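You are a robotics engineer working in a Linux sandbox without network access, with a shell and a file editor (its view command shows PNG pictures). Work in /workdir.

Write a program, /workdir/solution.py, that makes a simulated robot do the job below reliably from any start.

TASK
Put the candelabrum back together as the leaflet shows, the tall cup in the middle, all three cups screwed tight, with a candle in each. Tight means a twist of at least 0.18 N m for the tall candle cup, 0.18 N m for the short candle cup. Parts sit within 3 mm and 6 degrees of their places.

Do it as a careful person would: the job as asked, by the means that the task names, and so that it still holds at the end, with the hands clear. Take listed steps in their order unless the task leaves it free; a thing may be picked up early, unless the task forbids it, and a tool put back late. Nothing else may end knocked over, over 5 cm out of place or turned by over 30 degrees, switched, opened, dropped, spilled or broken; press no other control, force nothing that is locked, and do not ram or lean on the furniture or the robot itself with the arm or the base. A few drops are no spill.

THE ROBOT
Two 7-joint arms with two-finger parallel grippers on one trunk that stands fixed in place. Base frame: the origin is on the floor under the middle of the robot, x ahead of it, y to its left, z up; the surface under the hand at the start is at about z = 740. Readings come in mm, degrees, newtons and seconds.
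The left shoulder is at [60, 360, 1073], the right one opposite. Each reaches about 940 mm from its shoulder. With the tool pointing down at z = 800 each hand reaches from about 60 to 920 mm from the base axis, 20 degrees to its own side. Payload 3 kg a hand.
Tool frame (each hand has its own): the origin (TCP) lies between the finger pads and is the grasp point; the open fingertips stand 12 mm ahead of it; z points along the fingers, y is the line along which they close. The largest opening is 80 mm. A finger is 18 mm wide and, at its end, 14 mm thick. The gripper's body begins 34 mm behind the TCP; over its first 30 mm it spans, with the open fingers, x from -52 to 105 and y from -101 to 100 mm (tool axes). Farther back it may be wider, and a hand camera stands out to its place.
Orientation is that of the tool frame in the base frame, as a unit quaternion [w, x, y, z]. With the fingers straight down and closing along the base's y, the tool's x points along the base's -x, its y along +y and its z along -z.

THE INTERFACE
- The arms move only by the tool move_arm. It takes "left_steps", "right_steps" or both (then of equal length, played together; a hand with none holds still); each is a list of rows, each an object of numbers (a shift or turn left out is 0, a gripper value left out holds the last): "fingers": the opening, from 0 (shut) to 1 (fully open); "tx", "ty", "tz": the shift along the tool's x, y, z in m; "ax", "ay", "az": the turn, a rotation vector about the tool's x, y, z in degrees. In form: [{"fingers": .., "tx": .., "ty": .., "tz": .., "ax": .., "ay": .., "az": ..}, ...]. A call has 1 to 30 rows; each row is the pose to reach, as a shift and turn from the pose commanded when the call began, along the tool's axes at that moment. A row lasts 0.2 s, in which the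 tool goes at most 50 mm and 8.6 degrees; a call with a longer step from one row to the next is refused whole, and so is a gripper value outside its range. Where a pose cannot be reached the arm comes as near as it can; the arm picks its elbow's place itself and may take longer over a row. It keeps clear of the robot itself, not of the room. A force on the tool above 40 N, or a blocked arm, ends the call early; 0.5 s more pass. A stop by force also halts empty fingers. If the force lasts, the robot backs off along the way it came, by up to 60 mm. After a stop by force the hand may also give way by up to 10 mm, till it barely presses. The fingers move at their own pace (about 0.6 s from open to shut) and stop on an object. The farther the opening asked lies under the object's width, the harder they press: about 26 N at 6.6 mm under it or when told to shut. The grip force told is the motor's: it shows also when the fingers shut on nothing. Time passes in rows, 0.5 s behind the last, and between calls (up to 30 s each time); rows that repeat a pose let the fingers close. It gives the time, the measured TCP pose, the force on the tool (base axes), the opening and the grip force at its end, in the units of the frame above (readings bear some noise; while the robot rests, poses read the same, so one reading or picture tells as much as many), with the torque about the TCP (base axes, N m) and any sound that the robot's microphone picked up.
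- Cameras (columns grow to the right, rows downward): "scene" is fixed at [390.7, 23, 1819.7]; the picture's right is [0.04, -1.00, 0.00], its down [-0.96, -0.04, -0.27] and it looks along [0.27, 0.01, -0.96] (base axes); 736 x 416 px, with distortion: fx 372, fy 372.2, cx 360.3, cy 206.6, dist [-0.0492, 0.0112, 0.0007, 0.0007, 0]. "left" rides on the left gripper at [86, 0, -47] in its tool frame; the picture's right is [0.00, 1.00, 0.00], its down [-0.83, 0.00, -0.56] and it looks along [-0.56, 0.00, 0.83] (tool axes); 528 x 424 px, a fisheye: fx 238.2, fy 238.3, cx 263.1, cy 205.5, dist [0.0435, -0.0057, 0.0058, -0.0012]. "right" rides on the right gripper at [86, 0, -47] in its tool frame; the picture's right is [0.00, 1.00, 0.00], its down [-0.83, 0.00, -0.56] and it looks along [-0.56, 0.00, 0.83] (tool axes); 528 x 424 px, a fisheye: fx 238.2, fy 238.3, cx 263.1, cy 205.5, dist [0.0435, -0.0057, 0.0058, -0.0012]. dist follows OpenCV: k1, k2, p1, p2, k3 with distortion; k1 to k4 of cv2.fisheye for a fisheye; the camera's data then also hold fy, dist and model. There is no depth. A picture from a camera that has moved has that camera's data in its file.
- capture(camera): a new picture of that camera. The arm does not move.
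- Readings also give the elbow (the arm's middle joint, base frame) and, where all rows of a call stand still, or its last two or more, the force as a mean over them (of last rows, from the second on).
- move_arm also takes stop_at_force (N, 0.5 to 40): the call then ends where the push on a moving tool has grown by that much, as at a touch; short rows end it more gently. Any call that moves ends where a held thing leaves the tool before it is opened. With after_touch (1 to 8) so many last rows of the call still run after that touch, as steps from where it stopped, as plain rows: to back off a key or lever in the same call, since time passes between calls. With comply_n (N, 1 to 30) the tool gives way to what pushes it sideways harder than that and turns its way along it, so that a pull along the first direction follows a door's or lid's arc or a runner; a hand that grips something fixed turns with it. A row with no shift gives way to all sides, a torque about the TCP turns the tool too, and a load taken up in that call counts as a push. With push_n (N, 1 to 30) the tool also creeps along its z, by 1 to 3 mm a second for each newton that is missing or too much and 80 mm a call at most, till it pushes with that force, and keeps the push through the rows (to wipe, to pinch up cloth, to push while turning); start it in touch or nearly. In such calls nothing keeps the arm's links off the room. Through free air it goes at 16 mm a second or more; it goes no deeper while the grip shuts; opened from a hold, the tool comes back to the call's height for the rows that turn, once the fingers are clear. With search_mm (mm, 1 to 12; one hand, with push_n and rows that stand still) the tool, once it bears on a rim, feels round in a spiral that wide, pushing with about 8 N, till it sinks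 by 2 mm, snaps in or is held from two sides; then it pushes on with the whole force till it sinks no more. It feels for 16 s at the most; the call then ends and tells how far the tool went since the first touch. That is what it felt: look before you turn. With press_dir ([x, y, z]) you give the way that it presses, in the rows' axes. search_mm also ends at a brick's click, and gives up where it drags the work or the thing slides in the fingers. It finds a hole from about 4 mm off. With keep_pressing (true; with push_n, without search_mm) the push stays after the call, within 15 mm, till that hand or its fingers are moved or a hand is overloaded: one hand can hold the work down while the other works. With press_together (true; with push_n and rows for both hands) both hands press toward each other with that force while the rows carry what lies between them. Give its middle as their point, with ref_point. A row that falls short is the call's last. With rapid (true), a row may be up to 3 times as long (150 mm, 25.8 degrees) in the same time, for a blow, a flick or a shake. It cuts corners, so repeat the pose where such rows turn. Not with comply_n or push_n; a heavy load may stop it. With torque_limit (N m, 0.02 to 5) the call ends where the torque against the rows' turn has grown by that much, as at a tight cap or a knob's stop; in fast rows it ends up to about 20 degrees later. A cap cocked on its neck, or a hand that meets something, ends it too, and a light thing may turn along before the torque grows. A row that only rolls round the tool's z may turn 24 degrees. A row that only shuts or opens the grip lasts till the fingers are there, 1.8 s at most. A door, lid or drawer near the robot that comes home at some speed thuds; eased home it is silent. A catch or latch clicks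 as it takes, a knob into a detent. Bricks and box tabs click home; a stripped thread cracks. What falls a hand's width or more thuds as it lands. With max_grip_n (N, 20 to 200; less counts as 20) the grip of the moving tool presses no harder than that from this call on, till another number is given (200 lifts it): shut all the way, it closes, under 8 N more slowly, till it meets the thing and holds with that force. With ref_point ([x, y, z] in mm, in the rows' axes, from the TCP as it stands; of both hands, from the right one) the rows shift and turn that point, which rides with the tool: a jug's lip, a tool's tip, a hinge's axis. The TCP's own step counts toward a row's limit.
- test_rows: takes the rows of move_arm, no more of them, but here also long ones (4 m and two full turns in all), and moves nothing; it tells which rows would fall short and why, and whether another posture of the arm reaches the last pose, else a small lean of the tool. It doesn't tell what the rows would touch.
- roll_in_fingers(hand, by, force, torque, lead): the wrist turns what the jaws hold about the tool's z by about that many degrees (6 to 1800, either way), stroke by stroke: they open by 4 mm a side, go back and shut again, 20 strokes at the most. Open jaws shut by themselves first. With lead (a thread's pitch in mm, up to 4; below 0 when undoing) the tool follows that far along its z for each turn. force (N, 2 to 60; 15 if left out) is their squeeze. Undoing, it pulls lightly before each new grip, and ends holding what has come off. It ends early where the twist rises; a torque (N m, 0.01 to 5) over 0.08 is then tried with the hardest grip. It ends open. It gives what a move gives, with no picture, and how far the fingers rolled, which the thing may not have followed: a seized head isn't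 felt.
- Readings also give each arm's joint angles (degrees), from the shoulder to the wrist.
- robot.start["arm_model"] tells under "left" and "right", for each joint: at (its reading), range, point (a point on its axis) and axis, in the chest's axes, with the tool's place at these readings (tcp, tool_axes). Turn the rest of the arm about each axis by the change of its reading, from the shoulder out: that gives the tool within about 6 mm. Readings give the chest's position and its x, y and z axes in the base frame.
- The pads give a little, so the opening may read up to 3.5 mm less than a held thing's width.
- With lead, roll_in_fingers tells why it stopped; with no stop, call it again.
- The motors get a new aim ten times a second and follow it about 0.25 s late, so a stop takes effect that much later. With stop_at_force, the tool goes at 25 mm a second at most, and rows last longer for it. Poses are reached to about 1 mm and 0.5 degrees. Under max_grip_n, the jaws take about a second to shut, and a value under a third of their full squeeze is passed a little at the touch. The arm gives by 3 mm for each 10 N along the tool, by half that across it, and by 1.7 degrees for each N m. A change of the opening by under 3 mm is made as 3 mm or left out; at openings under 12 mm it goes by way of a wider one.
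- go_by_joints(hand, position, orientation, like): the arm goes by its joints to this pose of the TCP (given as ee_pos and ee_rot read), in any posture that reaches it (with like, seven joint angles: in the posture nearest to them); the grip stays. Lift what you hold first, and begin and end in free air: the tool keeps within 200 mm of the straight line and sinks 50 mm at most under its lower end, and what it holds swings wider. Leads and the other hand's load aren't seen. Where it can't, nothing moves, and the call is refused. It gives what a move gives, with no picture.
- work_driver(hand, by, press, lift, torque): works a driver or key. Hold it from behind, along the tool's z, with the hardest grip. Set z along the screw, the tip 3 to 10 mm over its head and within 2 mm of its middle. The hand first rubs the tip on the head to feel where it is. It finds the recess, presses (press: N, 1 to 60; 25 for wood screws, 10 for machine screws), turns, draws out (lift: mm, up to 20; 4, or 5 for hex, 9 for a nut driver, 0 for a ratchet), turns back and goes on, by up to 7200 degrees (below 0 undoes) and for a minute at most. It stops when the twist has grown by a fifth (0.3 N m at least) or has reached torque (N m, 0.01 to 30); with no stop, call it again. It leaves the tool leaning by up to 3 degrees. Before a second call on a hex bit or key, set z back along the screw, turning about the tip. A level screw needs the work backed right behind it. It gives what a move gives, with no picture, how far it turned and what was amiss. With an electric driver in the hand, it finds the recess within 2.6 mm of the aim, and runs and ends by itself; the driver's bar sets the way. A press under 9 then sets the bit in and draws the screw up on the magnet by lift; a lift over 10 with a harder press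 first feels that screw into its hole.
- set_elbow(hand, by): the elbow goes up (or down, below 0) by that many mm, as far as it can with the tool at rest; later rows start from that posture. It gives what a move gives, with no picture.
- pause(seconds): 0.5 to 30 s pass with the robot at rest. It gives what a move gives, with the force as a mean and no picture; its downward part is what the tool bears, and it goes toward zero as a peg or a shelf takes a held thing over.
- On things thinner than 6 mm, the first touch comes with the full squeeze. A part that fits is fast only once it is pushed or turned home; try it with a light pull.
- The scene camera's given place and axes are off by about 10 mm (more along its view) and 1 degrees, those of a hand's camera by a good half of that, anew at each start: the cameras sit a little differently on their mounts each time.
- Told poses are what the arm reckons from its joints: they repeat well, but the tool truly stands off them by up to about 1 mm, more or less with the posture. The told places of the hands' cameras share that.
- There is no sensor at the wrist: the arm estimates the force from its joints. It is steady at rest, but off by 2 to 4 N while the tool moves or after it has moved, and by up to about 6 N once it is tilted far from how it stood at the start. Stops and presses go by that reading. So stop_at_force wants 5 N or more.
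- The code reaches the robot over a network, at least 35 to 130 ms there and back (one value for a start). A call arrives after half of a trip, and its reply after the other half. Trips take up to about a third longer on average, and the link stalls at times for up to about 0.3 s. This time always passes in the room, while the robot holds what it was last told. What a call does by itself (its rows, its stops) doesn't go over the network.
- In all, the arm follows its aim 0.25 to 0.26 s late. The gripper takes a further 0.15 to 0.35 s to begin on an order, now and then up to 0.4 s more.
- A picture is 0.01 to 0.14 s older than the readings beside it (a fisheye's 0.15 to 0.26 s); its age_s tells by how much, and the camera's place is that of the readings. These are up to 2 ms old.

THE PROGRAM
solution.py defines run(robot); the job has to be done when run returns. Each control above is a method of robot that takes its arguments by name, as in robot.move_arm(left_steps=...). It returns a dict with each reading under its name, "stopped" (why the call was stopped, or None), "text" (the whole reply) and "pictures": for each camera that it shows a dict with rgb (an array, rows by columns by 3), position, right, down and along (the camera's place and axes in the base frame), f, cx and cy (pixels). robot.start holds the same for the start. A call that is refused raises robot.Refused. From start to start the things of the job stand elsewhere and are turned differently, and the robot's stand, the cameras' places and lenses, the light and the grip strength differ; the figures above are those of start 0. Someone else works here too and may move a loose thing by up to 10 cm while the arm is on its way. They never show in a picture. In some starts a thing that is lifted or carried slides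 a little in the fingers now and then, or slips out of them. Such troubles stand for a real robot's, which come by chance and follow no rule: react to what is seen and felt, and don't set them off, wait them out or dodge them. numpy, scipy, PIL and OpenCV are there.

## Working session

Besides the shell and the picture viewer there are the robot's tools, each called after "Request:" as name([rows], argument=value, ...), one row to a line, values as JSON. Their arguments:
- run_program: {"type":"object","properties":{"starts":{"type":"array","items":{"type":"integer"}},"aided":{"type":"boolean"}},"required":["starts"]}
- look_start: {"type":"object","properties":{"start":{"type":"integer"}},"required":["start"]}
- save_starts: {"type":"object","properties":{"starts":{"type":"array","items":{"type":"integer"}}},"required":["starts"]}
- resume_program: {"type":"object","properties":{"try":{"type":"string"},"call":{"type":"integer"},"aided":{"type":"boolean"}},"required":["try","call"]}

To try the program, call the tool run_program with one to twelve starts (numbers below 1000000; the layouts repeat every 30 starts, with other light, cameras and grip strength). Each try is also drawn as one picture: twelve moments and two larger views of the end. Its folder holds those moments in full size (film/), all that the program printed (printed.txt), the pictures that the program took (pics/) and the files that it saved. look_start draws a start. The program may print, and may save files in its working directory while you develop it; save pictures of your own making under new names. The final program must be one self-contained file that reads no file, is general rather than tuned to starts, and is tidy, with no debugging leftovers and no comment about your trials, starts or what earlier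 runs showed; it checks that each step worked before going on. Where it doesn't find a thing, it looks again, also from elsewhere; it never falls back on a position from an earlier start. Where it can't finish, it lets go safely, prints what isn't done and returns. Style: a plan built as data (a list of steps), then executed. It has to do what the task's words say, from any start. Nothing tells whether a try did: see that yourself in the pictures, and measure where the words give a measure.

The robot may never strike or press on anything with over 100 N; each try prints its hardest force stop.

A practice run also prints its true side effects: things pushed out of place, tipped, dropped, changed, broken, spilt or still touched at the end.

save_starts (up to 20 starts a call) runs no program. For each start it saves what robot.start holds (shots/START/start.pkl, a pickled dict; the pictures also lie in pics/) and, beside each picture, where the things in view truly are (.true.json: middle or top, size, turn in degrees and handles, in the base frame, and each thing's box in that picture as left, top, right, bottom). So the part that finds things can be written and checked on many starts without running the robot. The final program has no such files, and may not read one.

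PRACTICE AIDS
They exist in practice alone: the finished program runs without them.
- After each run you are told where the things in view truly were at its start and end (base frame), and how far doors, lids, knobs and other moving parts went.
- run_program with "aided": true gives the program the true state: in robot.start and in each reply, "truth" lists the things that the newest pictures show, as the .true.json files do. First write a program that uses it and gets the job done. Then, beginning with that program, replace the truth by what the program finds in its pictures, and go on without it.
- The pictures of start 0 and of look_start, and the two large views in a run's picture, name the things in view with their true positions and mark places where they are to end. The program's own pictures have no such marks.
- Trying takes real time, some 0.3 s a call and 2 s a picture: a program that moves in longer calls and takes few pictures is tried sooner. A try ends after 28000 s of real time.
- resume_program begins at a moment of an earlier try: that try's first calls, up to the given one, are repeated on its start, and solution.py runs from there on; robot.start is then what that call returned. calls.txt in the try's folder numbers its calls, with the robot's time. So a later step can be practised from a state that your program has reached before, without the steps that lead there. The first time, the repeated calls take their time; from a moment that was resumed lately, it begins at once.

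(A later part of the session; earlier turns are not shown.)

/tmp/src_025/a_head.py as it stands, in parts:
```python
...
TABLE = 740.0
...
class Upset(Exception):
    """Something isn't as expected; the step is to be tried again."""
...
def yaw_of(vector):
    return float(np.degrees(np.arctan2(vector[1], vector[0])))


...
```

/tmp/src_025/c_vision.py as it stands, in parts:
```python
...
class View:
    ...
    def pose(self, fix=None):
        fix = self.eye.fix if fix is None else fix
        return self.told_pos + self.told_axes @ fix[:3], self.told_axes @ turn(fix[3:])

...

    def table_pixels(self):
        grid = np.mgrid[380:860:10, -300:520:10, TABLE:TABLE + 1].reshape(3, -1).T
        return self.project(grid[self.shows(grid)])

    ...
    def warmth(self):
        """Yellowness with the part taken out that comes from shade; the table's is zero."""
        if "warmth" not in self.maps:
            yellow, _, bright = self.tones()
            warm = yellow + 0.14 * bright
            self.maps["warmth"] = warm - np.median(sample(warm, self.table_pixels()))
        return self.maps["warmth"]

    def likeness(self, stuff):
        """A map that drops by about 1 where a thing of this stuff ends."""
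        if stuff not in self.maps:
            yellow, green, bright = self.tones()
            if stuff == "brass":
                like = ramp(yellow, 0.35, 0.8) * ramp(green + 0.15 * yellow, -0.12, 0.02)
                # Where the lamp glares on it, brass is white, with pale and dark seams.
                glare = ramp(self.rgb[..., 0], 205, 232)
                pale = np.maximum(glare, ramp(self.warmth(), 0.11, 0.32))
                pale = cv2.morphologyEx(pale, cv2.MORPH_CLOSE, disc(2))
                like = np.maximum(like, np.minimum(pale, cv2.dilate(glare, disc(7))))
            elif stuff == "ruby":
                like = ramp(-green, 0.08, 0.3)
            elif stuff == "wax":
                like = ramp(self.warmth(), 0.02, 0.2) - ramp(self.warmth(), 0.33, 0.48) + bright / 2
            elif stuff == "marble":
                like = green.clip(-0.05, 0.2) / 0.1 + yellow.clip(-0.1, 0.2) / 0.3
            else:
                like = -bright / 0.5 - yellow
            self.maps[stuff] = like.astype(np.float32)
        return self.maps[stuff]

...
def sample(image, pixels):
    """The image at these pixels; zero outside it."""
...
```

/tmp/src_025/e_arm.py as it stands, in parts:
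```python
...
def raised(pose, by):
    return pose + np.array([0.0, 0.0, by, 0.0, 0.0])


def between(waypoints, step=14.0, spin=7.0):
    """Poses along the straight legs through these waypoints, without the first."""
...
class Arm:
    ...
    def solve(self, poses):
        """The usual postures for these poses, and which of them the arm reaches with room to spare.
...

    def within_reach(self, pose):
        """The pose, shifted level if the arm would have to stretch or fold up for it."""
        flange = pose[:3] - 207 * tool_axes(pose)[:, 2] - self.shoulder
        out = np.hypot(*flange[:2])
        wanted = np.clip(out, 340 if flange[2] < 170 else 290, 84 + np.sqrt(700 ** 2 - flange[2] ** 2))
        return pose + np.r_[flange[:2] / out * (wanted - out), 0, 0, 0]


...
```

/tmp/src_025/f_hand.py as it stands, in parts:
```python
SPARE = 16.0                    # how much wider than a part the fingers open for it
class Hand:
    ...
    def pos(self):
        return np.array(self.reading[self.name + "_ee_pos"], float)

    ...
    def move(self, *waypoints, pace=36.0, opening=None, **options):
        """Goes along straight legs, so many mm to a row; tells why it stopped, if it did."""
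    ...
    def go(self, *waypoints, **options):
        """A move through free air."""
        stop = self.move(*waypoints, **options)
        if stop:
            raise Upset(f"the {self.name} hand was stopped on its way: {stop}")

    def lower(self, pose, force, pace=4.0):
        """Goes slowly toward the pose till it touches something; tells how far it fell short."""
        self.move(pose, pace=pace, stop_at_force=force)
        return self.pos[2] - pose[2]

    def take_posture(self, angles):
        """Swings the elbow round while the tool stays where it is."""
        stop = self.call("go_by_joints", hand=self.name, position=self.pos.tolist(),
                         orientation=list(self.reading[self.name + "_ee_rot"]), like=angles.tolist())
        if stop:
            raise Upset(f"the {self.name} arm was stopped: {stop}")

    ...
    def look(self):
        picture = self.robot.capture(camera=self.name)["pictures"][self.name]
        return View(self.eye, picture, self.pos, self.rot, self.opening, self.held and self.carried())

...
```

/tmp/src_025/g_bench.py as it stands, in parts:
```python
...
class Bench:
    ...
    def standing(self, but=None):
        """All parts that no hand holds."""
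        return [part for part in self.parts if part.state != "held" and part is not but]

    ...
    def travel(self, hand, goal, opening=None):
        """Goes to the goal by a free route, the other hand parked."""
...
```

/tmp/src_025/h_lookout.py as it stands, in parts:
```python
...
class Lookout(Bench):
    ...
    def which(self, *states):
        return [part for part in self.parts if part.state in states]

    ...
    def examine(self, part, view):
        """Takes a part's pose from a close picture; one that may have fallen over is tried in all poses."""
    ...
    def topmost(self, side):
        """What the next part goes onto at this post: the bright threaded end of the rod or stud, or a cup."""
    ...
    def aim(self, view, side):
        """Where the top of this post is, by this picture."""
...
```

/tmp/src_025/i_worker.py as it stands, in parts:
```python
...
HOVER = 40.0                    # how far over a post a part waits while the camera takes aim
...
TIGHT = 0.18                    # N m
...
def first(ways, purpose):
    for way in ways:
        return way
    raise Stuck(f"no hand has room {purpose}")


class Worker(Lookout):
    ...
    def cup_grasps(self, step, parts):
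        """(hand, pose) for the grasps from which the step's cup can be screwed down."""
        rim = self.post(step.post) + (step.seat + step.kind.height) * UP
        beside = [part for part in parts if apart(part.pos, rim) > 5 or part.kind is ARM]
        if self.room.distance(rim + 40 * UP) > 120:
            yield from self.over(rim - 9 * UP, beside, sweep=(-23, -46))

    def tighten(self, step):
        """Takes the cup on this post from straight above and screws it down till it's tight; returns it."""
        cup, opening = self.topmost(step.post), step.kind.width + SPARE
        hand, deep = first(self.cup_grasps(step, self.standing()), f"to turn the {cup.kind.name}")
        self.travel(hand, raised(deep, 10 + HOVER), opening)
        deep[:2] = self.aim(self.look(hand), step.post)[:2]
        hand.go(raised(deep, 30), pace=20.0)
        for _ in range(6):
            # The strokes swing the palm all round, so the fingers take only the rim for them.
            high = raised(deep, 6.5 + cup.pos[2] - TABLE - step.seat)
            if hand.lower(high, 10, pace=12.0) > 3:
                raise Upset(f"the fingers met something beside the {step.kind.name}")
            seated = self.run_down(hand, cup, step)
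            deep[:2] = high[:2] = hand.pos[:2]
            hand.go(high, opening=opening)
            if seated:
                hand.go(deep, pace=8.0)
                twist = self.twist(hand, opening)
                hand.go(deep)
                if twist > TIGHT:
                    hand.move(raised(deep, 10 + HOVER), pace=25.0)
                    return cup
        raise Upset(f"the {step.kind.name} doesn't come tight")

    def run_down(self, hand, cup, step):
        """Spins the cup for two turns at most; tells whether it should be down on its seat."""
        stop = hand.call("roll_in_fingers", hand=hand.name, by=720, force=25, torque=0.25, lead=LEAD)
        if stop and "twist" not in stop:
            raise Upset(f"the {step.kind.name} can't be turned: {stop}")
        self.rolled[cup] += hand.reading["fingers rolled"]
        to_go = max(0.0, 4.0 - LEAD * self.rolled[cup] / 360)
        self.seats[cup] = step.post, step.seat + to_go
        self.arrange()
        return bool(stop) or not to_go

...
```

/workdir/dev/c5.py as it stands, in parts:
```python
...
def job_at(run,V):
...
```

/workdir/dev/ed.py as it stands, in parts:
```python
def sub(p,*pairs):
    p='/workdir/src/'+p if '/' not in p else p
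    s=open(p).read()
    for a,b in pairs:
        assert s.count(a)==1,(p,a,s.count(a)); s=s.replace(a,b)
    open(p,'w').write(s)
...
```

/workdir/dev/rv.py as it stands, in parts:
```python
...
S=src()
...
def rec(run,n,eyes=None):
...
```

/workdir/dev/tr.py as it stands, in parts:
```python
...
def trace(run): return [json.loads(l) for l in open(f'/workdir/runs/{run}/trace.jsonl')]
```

```bash
cd /workdir; cat > /tmp/t4.py <<'EOF'
from ed import sub
sub('c_vision.py',('''    def table_pixels(self):
        grid = np.mgrid[380:860:10, -300:520:10, TABLE:TABLE + 1].reshape(3, -1).T
''','''    def table_pixels(self, far=860):
        grid = np.mgrid[380:far:10, -300:520:10, TABLE:TABLE + 1].reshape(3, -1).T
'''),('''            yellow, _, bright = self.tones()
            warm = yellow + 0.14 * bright
            self.maps["warmth"] = warm - np.median(sample(warm, self.table_pixels()))
''','''            yellow, green, bright = self.tones()
            warm = yellow + 0.14 * bright
            tones = sample(cv2.merge([yellow, green, warm]), self.table_pixels(far=1000))
            bare = tones[(np.abs(tones[:, :2]) < (0.15, 0.05)).all(1), 2]
            self.maps["warmth"] = warm - np.median(bare if len(bare) else warm)
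'''))
EOF
/tmp/py /tmp/t4.py; cat > /tmp/a.py <<'EOF'
from rv import *
from c5 import job_at
for n in (340,345):
    V=rec('025_start62',n); J,h=job_at('025_start62',V); J.look(h); p=[p for p in J.which('loose') if p.kind is S.CANDLE][0]; J.examine(p,V); print(n,p.pos)
EOF
sed -n 1,12p dev/tr.py; /tmp/py /tmp/a.py; cat out/shut_?.txt
```

```text
import json,sys,pickle; sys.path.insert(0,'/workdir/dev')
from tv import *
def trace(run): return [json.loads(l) for l in open(f'/workdir/runs/{run}/trace.jsonl')]
340 [ 890.65 -198.94  740.  ]
345 [ 890.02 -199.04  740.  ]
   0 cross arm [868. 436.] base [529. 154.] loose NOT EVEN BARE
0 tested 45
   2 beaded collar [879.  43.] base [660. 215.] loose NOT EVEN BARE
   2 drip pan [555. 163.] base [660. 215.] fitted bare table ok
   2 drip pan [538. 209.] base [660. 215.] fitted bare table ok
   2 tall candle cup [838. 316.] base [660. 215.] fitted bare table ok
   2 candle [ 971. -171.] base [660. 215.] fitted NOT EVEN BARE
2 tested 45
4 tested 45
   6 cross arm [876. 378.] base [660. 215.] loose NOT EVEN BARE
6 tested 45
   8 candle [603.  41.] base [619. 138.] fitted bare table ok
8 tested 45
   10 candle [700. 154.] base [603.  79.] fitted bare table ok
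   10 candle [835.  67.] base [603.  79.] fitted bare table ok
10 tested 45
12 tested 45
14 tested 45
   16 drip pan [773.  58.] base [698. 183.] fitted bare table ok
   16 drip pan [696.  71.] base [698. 183.] fitted bare table ok
16 tested 45
1 tested 45
   3 candle [932. -39.] base [672. 250.] fitted NOT EVEN BARE
   3 candle [ 939. -106.] base [672. 250.] fitted NOT EVEN BARE
3 tested 45
   5 drip pan [920. -12.] base [583. 273.] fitted NOT EVEN BARE
5 tested 45
   7 tall candle cup [890. 134.] base [588. 362.] fitted NOT EVEN BARE
7 tested 45
9 tested 45
   11 spool neck [936. 373.] base [801. 252.] loose bare table ok
   11 spool neck [944. 443.] base [801. 252.] loose NOT EVEN BARE
11 tested 45
13 tested 45
   15 candle [799.  76.] base [790. 165.] fitted bare table ok
15 tested 45
   17 short candle cup [ 919. -125.] base [604. 190.] fitted NOT EVEN BARE
17 tested 45
   19 cross arm [832. 421.] base [605. 198.] loose NOT EVEN BARE
   19 short candle cup [ 975. -120.] base [605. 198.] fitted NOT EVEN BARE
   19 short candle cup [1009. -130.] base [605. 198.] fitted NOT EVEN BARE
   19 short candle cup [943. -51.] base [605. 198.] fitted NOT EVEN BARE
19 tested 45
```

```bash
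cd /workdir; sed -n '/tighten tighten the tall/,/\[290 /p' runs/025_start87/log.txt | grep -v follow_swing | cut -c1-150; cat > /tmp/a.py <<'EOF'
from rv import *
for r in trace('025_start87'):
    if 180<=r['n']<=190 and 'left_ee_pos' in r: print(r['n'],r['t'],r['call'],r['left_ee_pos'],r['left_ft_force'],r['left_joint angles'],r['left_elbow'],r.get('fingers rolled'),(r['stopped'] or '')[:40])
EOF
/tmp/py /tmp/a.py | cut -c1-200
```

```text
[178 t=349] tighten tighten the tall candle cup (middle)
[180 t=350]    aim view 0 -> [391.8, 206.9, 956.0]
[182 t=353]    lower [391.8, 206.9, 953.5, -15.0, 0.0] 10 -> 0.50
[183 t=397]    run_down left tall candle cup@[391.8, 206.9, 908.0] tighten the tall candle cup (middle) -> False
[185 t=404]    lower [391.5, 207.3, 950.5, -15.0, 0.0] 10 -> 0.40
[186 t=435]    run_down left tall candle cup@[391.8, 206.9, 906.7] tighten the tall candle cup (middle) -> True
[201 t=453]    twist left 45.70 -> 0.34
[204 t=456]    is_seated tall candle cup@[391.8, 206.9, 906.7] view -> True
[204 t=456] pick left drip pan@[645.5, -53.9, 740.0] [645.5, -53.9, 753.5, -45.0, 0.0]
[208 t=462]    put loose drip pan@[645.5, -53.9, 740.0] -> drip pan@[645.1, -55.5, 740.0] [0. 0. 1.]
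[210 t=465]    lower [645.1, -55.5, 753.5, -45.0, 0.0] 10 -> 0.50
[211 t=467] mount left put the drip pan (side) [356.4, 129.8, 914.0, 35.3, -0.3]
[213 t=472]    aim view 1 -> [355.5, 130.6, 900.0]
[215 t=476]    lower [355.7, 130.7, 898.0, 35.3, -0.3] 6 -> 0.70
[218 t=479]    is_seated drip pan@[355.3, 130.1, 885.0] view -> True
[218 t=479] pick left drip pan@[571.7, -145.9, 740.0] [571.7, -145.9, 753.5, 45.0, 0.0]
[224 t=488]    lower [571.7, -145.8, 753.5, 45.0, 0.0] 10 -> 0.60
[225 t=490] mount left put the drip pan (side) [428.3, 283.6, 914.1, -85.4, -0.2]
[228 t=498]    hold changed drip pan@[-0.0, 0.0, 14.1] drip pan@[-0.0, 0.2, 14.1] [-0. -0.  0.]
[228 t=498]    aim view -1 -> [428.7, 284.1, 900.0]
[230 t=501]    lower [428.4, 284.1, 898.1, -85.4, -0.2] 6 -> 15.30
[234 t=508]    is_seated drip pan@[428.4, 283.6, 885.0] view -> True
[234 t=508] pick left short candle cup@[570.9, -37.4, 740.0] [570.9, -37.4, 777.0, -75.0, 0.0]
[240 t=518]    lower [570.8, -38.3, 777.0, -75.0, 0.0] 10 -> -0.10
[241 t=520] mount left put the short candle cup (side) [428.5, 283.4, 936.9, -70.5, 0.1]
[244 t=527]    hold changed short candle cup@[0.3, 0.0, 36.9] short candle cup@[0.3, 0.4, 36.9] [ 0.  0. -0.]
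[244 t=527]    aim view -1 -> [429.4, 284.3, 900.0]
[246 t=530]    lower [429.1, 283.9, 928.4, -70.5, 0.1] 6 -> 8.30
[250 t=539]    is_seated short candle cup@[424.9, 285.2, 892.5] view -> True
[250 t=539] tighten tighten the short candle cup (side)
[252 t=541]    aim view -1 -> [426.8, 288.5, 928.5]
[254 t=544]    lower [426.8, 288.5, 926.0, -90.0, 0.0] 10 -> 0.30
[255 t=599]    run_down left short candle cup@[425.3, 285.0, 890.0] tighten the short candle cup (side) -> False
[257 t=601]    lower [426.7, 288.8, 923.5, -90.0, 0.0] 10 -> 0.30
[258 t=642]    run_down left short candle cup@[425.3, 285.0, 888.7] tighten the short candle cup (side) -> True
[273 t=657]    twist left 45.10 -> 0.29
[276 t=660]    is_seated short candle cup@[425.3, 285.0, 888.7] view -> True
[276 t=660] pick left short candle cup@[719.8, 237.5, 740.0] [719.8, 237.5, 777.0, -90.0, 0.0]
[282 t=669]    lower [719.6, 237.6, 777.0, -90.0, 0.0] 10 -> -0.30
[283 t=671] mount left put the short candle cup (side) [358.3, 128.8, 936.7, -83.2, -0.1]
[285 t=676]    hold changed short candle cup@[-0.1, 0.0, 36.7] short candle cup@[-0.1, 0.7, 36.7] [0. 0. 0.]
[285 t=676]    aim view 1 -> [360.3, 132.6, 900.0]
[287 t=680]    lower [359.7, 132.5, 928.2, -83.2, -0.1] 6 -> 1.30
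181 351.5 move_arm [391.5, 207.0, 972.3] [-0.4, 0.5, 0.9] [25.2, -23.6, -0.4, 159.2, -0.4, 44.3, 10.0] [13.8, 381.9, 1396.0] None 
182 353.1 move_arm [391.9, 206.3, 954.0] [0.1, -0.5, 1.9] [25.1, -21.0, -0.3, 160.2, -0.3, 40.7, 10.0] [28.1, 376.0, 1397.9] None 
183 397.4 roll_in_fingers [391.5, 207.3, 951.4] [-1.4, 0.5, 0.1] [52.1, -23.2, -29.8, 159.8, -16.7, 42.2, -158.6] [55.9, 432.1, 1391.9] 720.0 
184 403.3 move_arm [391.7, 207.5, 953.3] [0.8, -0.1, 0.2] [21.3, -21.1, 3.6, 160.4, 2.2, 40.4, 8.2] [24.0, 369.0, 1397.0] None 
185 404.3 move_arm [391.7, 207.4, 950.9] [-0.7, -0.5, 1.3] [21.3, -20.8, 3.6, 160.5, 2.2, 39.9, 8.1] [26.0, 368.0, 1398.1] None 
186 434.6 roll_in_fingers [392.0, 207.3, 950.3] [-2.5, 0.3, -1.3] [49.7, -22.5, -27.3, 159.9, -15.4, 41.4, -144.7] [53.9, 425.0, 1393.0] 386.0 the twist at the wrist rose to the torqu
187 440.1 move_arm [392.1, 207.3, 950.7] [-1.2, 0.8, -0.4] [21.9, -20.5, 3.1, 160.3, 1.6, 40.1, 8.6] [27.0, 368.2, 1398.0] None 
188 441.2 move_arm [392.3, 207.1, 942.4] [-1.6, -0.9, 0.4] [21.8, -19.2, 3.2, 160.7, 1.6, 38.4, 8.5] [33.9, 365.8, 1399.2] None 
189 442.1 move_arm [392.3, 207.1, 942.5] [-1.6, -1.1, 0.1] [22.0, -19.2, 3.0, 160.7, 1.5, 38.4, 7.6] [33.9, 365.8, 1399.2] None 
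190 442.9 move_arm [392.3, 207.1, 942.5] [-2.2, -1.0, 0.4] [22.1, -19.2, 2.8, 160.7, 1.4, 38.4, 6.6] [33.9, 365.8, 1399.2] None 
```

```bash
cd /workdir; cat > /tmp/t5.py <<'EOF'
from ed import sub, between
sub('e_arm.py',('''    def within_reach(self, pose):
''','''    def wound_up(self, pose):
        """The pose, turned so far clockwise that the wrist has no half turn left that way."""
        limit = (self.limits[6] * np.sign(self.axes[6, 2])).min()
        return np.r_[pose[:3], yaw_of(pose[:3] - self.shoulder) + limit + 70, pose[4]]

    def within_reach(self, pose):
'''))
between('i_worker.py','''    def tighten(self, step):''','''    def run_down(self''','''    def tighten(self, step):
        """Takes the cup on this post from straight above and screws it down till it's tight; returns it.

        The strokes that spin it swing the palm all round, so the fingers take only the rim for them.
        They start with the wrist wound up, which keeps the elbow from swinging out.
        """
        cup, opening = self.topmost(step.post), step.kind.width + SPARE
        hand, deep = first(self.cup_grasps(step, self.standing()), f"to turn the {cup.kind.name}")
        for _ in range(6):
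            high = hand.arm.wound_up(raised(deep, 6.5 + cup.pos[2] - TABLE - step.seat))
            self.travel(hand, raised(high, HOVER), opening)
            hand.take_posture(hand.arm.solve(hand.pose[None])[0][0])
            high[:2] = self.aim(self.look(hand), step.post)[:2]
            hand.go(raised(high, 22), pace=20.0)
            if hand.lower(high, 10, pace=12.0) > 3:
                raise Upset(f"the fingers met something beside the {step.kind.name}")
            seated = self.run_down(hand, cup, step)
            deep[:2] = high[:2] = hand.pos[:2]
            if seated:
                hand.go(np.r_[high[:3], deep[3:]], deep, pace=8.0, opening=opening)
                twist = self.twist(hand, opening)
                hand.go(deep)
                if twist > TIGHT:
                    hand.move(raised(deep, 10 + HOVER), pace=25.0)
                    return cup
        raise Upset(f"the {step.kind.name} doesn't come tight")

''')
EOF
/tmp/py /tmp/t5.py; cat out/shut_?.txt | grep -v tested | wc -l;  grep -c tested out/shut_?.txt; ls /tmp/bash_jobs.1000/4c095e1ea41a/
```

```text
26
out/shut_a.txt:9
out/shut_b.txt:10
pid
stderr
stdout
waiter
```

```bash
cd /workdir; tail -n 4 out/shut_?.txt; ps aux | grep shut.py | head -3
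```

```text
==> out/shut_a.txt <==
   16 drip pan [696.  71.] base [698. 183.] fitted bare table ok
16 tested 45
   18 short candle cup [ 968. -208.] base [707. 179.] fitted NOT EVEN BARE
   18 short candle cup [ 922. -103.] base [707. 179.] fitted NOT EVEN BARE

==> out/shut_b.txt <==
   21 drip pan [561. 114.] base [653. 171.] fitted bare table ok
   21 candle [610.  93.] base [653. 171.] fitted bare table ok
   21 candle [ 983. -105.] base [653. 171.] fitted NOT EVEN BARE
21 tested 45
agent     8607  0.0  0.0   4320  2668 ?        S    19:20   0:00 grep shut.py
```

```bash
cd /workdir; ls; cat /tmp/bash_jobs.1000/4c095e1ea41a/rc 2>/dev/null; tail -3 out/shut_a.txt out/shut_b.txt; wc -l src/*.py; cat dev/dry.sh
```

```text
dev
out
pics
runs
shots
solution.py
src
start0
   91 src/a_head.py
  148 src/b_parts.py
  439 src/c_vision.py
   63 src/d_room.py
  145 src/e_arm.py
  141 src/f_hand.py
  216 src/g_bench.py
  291 src/h_lookout.py
  284 src/i_worker.py
  252 src/j_plan.py
 2070 total
#!/bin/bash
# usage: dry.sh starts...  (two processes)
export OMP_NUM_THREADS=1; cd /workdir
printf '%s\n' "$@" | xargs -P2 -I{} sh -c 'timeout 400 python dev/fake.py {} > out/dry_{}.txt 2>&1 || echo "{} TIMEOUT/ERR" >> out/dry_{}.txt'
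for s in "$@"; do uniq -c out/dry_$s.txt | sed 's/^ *1 //' | cut -c1-260 | tail -${N:-7}; donetail: option used in invalid context -- 3
```

```bash
cd /workdir; cat src/i_worker.py
```

```text
# ---------------------------------------------------------------- handling the parts

HOVER = 40.0                    # how far over a post a part waits while the camera takes aim
WORKING_REACH = 765.0           # the farthest from a shoulder that the rod can be worked on
TIGHT = 0.18                    # N m
LEAD = 1.25                     # of the threads


def first(ways, purpose):
    for way in ways:
        return way
    raise Stuck(f"no hand has room {purpose}")


class Worker(Lookout):
    """Picks the parts up, puts them down or onto the candelabrum, and screws the cups tight."""

    def __init__(self, robot):
        super().__init__(robot)
        self.wanted = None          # the part for which others are being moved aside
        self.rolled = {}            # how far each cup has been turned

    def main_hand(self):
        return min(self.hands, key=lambda hand: apart(hand.arm.shoulder, self.base.pos))

    def grasps(self, part, obstacles=None, sets=None):
        """(hand, pose) for the grasps that have room, the best first; of so many sets at most."""
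        own = (part, self.rod) if part is self.base else (part,)
        obstacles = self.standing() if obstacles is None else obstacles
        obstacles = [other for other in obstacles if other not in own]
        tight = []
        for poses in islice(grasp_sets(part), sets):
            for hand in (self.main_hand(), self.other(self.main_hand())):
                opening = opening_for(hold_of(part, poses[0]))
                roomy = self.easy(hand, poses, hover_over(part), opening, obstacles, target=part)
                for pose, gap in islice(roomy, 1):
                    if gap > 5:
                        yield hand, pose
                    else:
                        tight.append((hand, pose))
        yield from tight

    def sight(self, hand, part, pose, opening):
        """Goes to the pose and takes a picture of the part."""
        self.travel(hand, pose, opening)
        view = self.look(hand)
        if not part.tumbled:
            note_sighting(view, part, self.hiding(view, part))
        return view

    def pick(self, hand, part, grasp):
        """Takes hold of the part; the camera checks its place twice on the way down."""
        kind, opening = part.kind, opening_for(hold_of(part, grasp))
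        hover = raised(grasp, hover_over(part))
        high = hand.arm.within_reach(raised(hover, max(0.0, TABLE + 215 - hover[2])))
        if self.clearance(hand, high[None], opening, self.standing())[0] > 5:
            with suppress(NoWay):
                self.sight(hand, part, high, opening)
        view = self.sight(hand, part, hover, opening)
        calibrate(hand.eye)
        self.examine(part, view)
        if part is self.base:
            self.aim(view, MIDDLE)
        grasp = min(np.vstack(list(grasp_sets(part))), key=lambda pose: np.abs(pose - grasp).sum())
        hand.go(raised(grasp, hover_over(part) - 15), pace=20.0)
        if hand.lower(grasp, 10, pace=12.0) > 3:
            raise Upset(f"the fingers met something beside the {kind.name}")
        hold = hold_of(part, hand.pose)
        hand.grip(0)
        if not (width_of(hold) if by_ends(hold) else kind.width) - 3 <= hand.opening <= width_of(hold) + 3:
            hand.grip(max(opening, hand.opening + SPARE))
            part.state = "lost"
            raise Upset(f"the fingers didn't shut on the {kind.name}")
        hand.held, hand.hold, part.state = part, hold, "held"

    def free_spots(self, hand, part):
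        """Places on the bare table, clear of the other parts and the candelabrum, the handiest first."""
        spots = np.mgrid[400:840:20, -280:500:20, TABLE:TABLE + 1].reshape(3, -1).T
        size = np.linalg.norm(part.kind.points[:, :2], axis=1).max()
        gaps = np.minimum(distance_to([c for other in self.standing(part) for c in columns(other)], spots),
                          self.room.lookup(self.room.edge, spots)) - size
        to_rod, to_giver, to_taker = (np.linalg.norm((spots - point)[:, :2], axis=1) for point in (
            self.base.pos, hand.arm.shoulder, self.main_hand().arm.shoulder))
        cost = (np.abs(to_giver - 480).clip(120) + np.abs(to_taker - 520).clip(150) + 0.2 * to_rod
                - 2 * gaps.clip(0, 70))
        cost[(gaps < 18) | (to_rod < 170 + size)] = np.inf
        if self.wanted not in (None, part):
            goal = self.wanted.middle
            shoulder = min((each.arm.shoulder for each in self.hands), key=lambda at: apart(at, goal))
            lane = goal + np.outer((0, 100, 200), heading(yaw_of(shoulder - goal)))
            cost[distance_to([(x, y, 150 + size, np.inf) for x, y, _ in lane], spots) == 0] = np.inf
        for _ in range(30):
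            if np.isfinite(cost.min()):
                spot = spots[cost.argmin()]
                cost[np.linalg.norm(spots - spot, axis=1) < 45] = np.inf
                yield spot

    def resting_pose(self, hand, part, hold):
        """A pose that sets the part where it's easy to take again, now or beside the finished candelabrum."""
        others = self.standing(part)
        later = others + [self.seated(FINISHED, MIDDLE, 0.0)]
        spots = list(self.free_spots(hand, part))
        for pitch in resting_pitches(part, hold):
            for spot in spots:
                poses = np.array([set_down_at(hold, spot, yaw, pitch) for yaw in YAWS[::2]])
                for pose, gap in self.easy(hand, poses, 30.0, opening_for(hold), others, hold=hold):
                    there = settled(hold.riding(pose[:3], tool_axes(pose)))
                    if gap > 3 and any(taker is self.main_hand() or not there.stands
                                       for taker, _ in self.grasps(there, later, sets=1)):
                        return pose
                    if there.stands and not part.kind.extra:
                        break
        return None

    def put_down(self, hand):
        """Sets the held part on a free spot."""
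        pose = self.resting_pose(hand, hand.held, hand.hold)
        if pose is None:
            raise Upset(f"there is no free spot for the {hand.held.kind.name}")
        spot = hand.hold.riding(pose[:3], tool_axes(pose)).middle
        self.travel(hand, raised(pose, 30))
        self.check_hold(hand, self.look(hand))
        pitches = [pitch for pitch in resting_pitches(hand.held, hand.hold) if abs(pitch - pose[4]) < 20]
        pitch = min(pitches, key=lambda pitch: abs(pitch - pose[4]), default=pose[4])
        pose = set_down_at(hand.hold, spot, pose[3], pitch)
        hand.go(raised(pose, 9), pace=15.0)
        for _ in range(3):
            if hand.lower(raised(pose, -2.5), 5, pace=3.0) < 5.5:
                break
        part = hand.release()
        self.put(part, settled(part))
        part.tumbled = not part.stands
        hand.go(raised(hand.pose, hover_over(part)), pace=20.0)

    def carry_base(self, hand, goal):
        """Carries the held base to the goal, just over the parts on the way, and has it looked for there."""
        way = [resting(BASE, spot) for spot in np.linspace(self.base.pos, goal, 10)]
        lift = 18 + max([0] + [part.span[1] - TABLE for part in self.which("loose")
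                               if any(gap_between(part, passing) < 5 for passing in way)])
        start = hand.pose
        end = start + np.r_[(goal - self.base.pos)[:2], 0, 0, 0]
        hand.go(raised(start, lift), pace=5.0)
        hand.go(raised(end, lift), raised(end, 14), pace=10.0)
        hand.lower(raised(end, -1), 8, pace=2.5)
        self.put(self.base, resting(BASE, hand.release().pos))
        self.base.state = "lost"
        hand.go(raised(hand.pose, hover_over(self.base)), pace=20.0)

    def approach(self, hand, hold, step, obstacles=None):
        """The pose that holds the part right on top of its post, if the hand has room to put it on."""
        if abs(upright_pitch(hold)) > 30:
            return None
        obstacles = [part for part in obstacles or self.standing()
                     if part.kind is ARM or apart(part.pos, self.post(step.post)) > 5]
        depth = min(step.entry - step.seat - 4, 22.0)
        foot = self.post(step.post) + (step.entry - depth) * UP
        yaws = self.swing + np.arange(-360, 361, 15)
        if step.kind is ARM:
            yaws = self.swing + HALF_TURNS - yaw_of(tool_axes(held_at(hold, foot, 0.0)) @ hold.rot[:, 0])
        poses = np.array([held_at(hold, foot, yaw) for yaw in yaws])
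        for pose, _ in self.easy(hand, poses, depth + HOVER, opening_for(hold), obstacles):
            return raised(pose, depth)
        return None

    def mount(self, hand, step, entry):
        """Takes aim, threads the held part onto its post and lets go of it; returns the part."""
        part, hover = hand.held, raised(entry, HOVER)
        asides = ((24, 90), (24, -90)) if step.kind is ARM else ((14, 0),)      # for a free view of the post
        poses = np.array([hover + np.r_[far * heading(entry[3] + by), 0, 0] for far, by in asides])
        gaps = self.clearance(hand, poses, hand.opening, self.standing(), hand.hold)
        self.travel(hand, poses[gaps.argmax()] if gaps.max() > 2 else hover)
        view = self.look(hand)
        self.check_hold(hand, view)
        entry = held_at(hand.hold, self.aim(view, step.post), entry[3])
        hand.go(raised(entry, 25), raised(entry, 6), pace=20.0)
        try:
            self.thread(hand, step, entry)
            hand.release()
        except Dropped:
            hand.grip(step.kind.width + SPARE)
        self.seats[part], self.rolled[part] = (step.post, step.seat), 0.0
        self.arrange()
        hand.move(raised(entry, HOVER), pace=25.0)
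        return part

    def thread(self, hand, step, entry):
        """Lowers the part to its seat, or till the rod nears the palm; feels its way where it catches."""
        depths = np.arange(step.entry - step.seat + 1.0, 0.0, -1.0)
        gaps = self.clearance(hand, np.array([raised(entry, -depth) for depth in depths]), 80.0, [self.rod])
        goal = raised(entry, -depths[(gaps > -2).argmax()])
        stalls = 0
        for _ in range(5):
            if hand.lower(goal, 6) < 3.5:
                return
            before = hand.pos[2]
            hand.rows([{}] * 3, push_n=6, search_mm=3, press_dir=(-UP @ hand.rot).tolist())
            if hand.pos[2] < goal[2] + 3.5:
                return
            stalls += hand.pos[2] > before - 1.5
            if stalls > 1:
                break
            goal[:2] = hand.pos[:2]
        raise Upset(f"the {step.kind.name} doesn't go onto its post")

    def over(self, spot, parts, yaws=YAWS, **others):
        """(hand, pose) for the fingers straight down at this spot; the nearer hand comes first."""
        for hand in sorted(self.hands, key=lambda each: apart(each.pos, spot)):
            for pose, _ in self.easy(hand, np.array([(*spot, yaw, 0.0) for yaw in yaws]), HOVER,
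                                     TALL_CUP.width + SPARE, parts, **others):
                yield hand, pose

    def cup_grasps(self, step, parts):
        """(hand, pose) for the grasps from which the step's cup can be screwed down."""
        rim = self.post(step.post) + (step.seat + step.kind.height) * UP
        beside = [part for part in parts if apart(part.pos, rim) > 5 or part.kind is ARM]
        if self.room.distance(rim + 40 * UP) > 120:
            yield from self.over(rim - 9 * UP, beside, sweep=(-23, -46))

    def tighten(self, step):
        """Takes the cup on this post from straight above and screws it down till it's tight; returns it.

        The strokes that spin it swing the palm all round, so the fingers take only the rim for them.
        They start with the wrist wound up, which keeps the elbow from swinging out.
        """
        cup, opening = self.topmost(step.post), step.kind.width + SPARE
        hand, deep = first(self.cup_grasps(step, self.standing()), f"to turn the {cup.kind.name}")
        for _ in range(6):
            high = hand.arm.wound_up(raised(deep, 6.5 + cup.pos[2] - TABLE - step.seat))
            self.travel(hand, raised(high, HOVER), opening)
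            hand.take_posture(hand.arm.solve(hand.pose[None])[0][0])
            high[:2] = self.aim(self.look(hand), step.post)[:2]
            hand.go(raised(high, 22), pace=20.0)
            if hand.lower(high, 10, pace=12.0) > 3:
                raise Upset(f"the fingers met something beside the {step.kind.name}")
            seated = self.run_down(hand, cup, step)
            deep[:2] = high[:2] = hand.pos[:2]
            if seated:
                hand.go(np.r_[high[:3], deep[3:]], deep, pace=8.0, opening=opening)
                twist = self.twist(hand, opening)
                hand.go(deep)
                if twist > TIGHT:
                    hand.move(raised(deep, 10 + HOVER), pace=25.0)
                    return cup
        raise Upset(f"the {step.kind.name} doesn't come tight")

    def run_down(self, hand, cup, step):
        """Spins the cup for two turns at most; tells whether it should be down on its seat."""
        stop = hand.call("roll_in_fingers", hand=hand.name, by=720, force=25, torque=0.25, lead=LEAD)
        if stop and "twist" not in stop:
            raise Upset(f"the {step.kind.name} can't be turned: {stop}")
        self.rolled[cup] += hand.reading["fingers rolled"]
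        to_go = max(0.0, 4.0 - LEAD * self.rolled[cup] / 360)
        self.seats[cup] = step.post, step.seat + to_go
        self.arrange()
        return bool(stop) or not to_go

    def twist(self, hand, opening):
        """Turns the cup on in small steps with a firm grip; tells the twist that it takes then."""
        idle = np.mean([hand.roll(1.0) for _ in range(6)])
        hand.grip(0, max_grip_n=32)
        felt = [hand.roll(4.0) - idle for _ in range(5)]
        while len(felt) < 10 and np.mean(felt[-4:]) < TIGHT + 0.06:
            felt.append(hand.roll(4.0) - idle)
        hand.grip(opening, max_grip_n=200)
        return np.mean(felt[-4:])

    def confirm(self, step):
        """Looks whether the step's part sits at its place; if it doesn't seem to, also from elsewhere."""
        part, yaws = step.part, YAWS
        spot = self.post(step.post) + (50 + max(step.entry, step.seat + step.kind.height)) * UP
        hand = min(self.hands, key=lambda each: apart(each.pos, spot))
        for again in (False, True):
            if again or np.linalg.norm(hand.pos - spot) > 45:
                outlook = spot + 30 * again * UP
                hand, pose = first(self.over(outlook, self.standing(), yaws), "over the candelabrum")
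                self.travel(hand, pose)
            if self.is_seated(part, self.look(hand)):
                return
            yaws = YAWS[np.abs(wrap(YAWS - hand.pose[3])) > 40]
        del self.seats[part]
        part.state, part.tumbled, step.part = "lost", True, None
        raise Upset(f"the {step.kind.name} isn't at its place")
```

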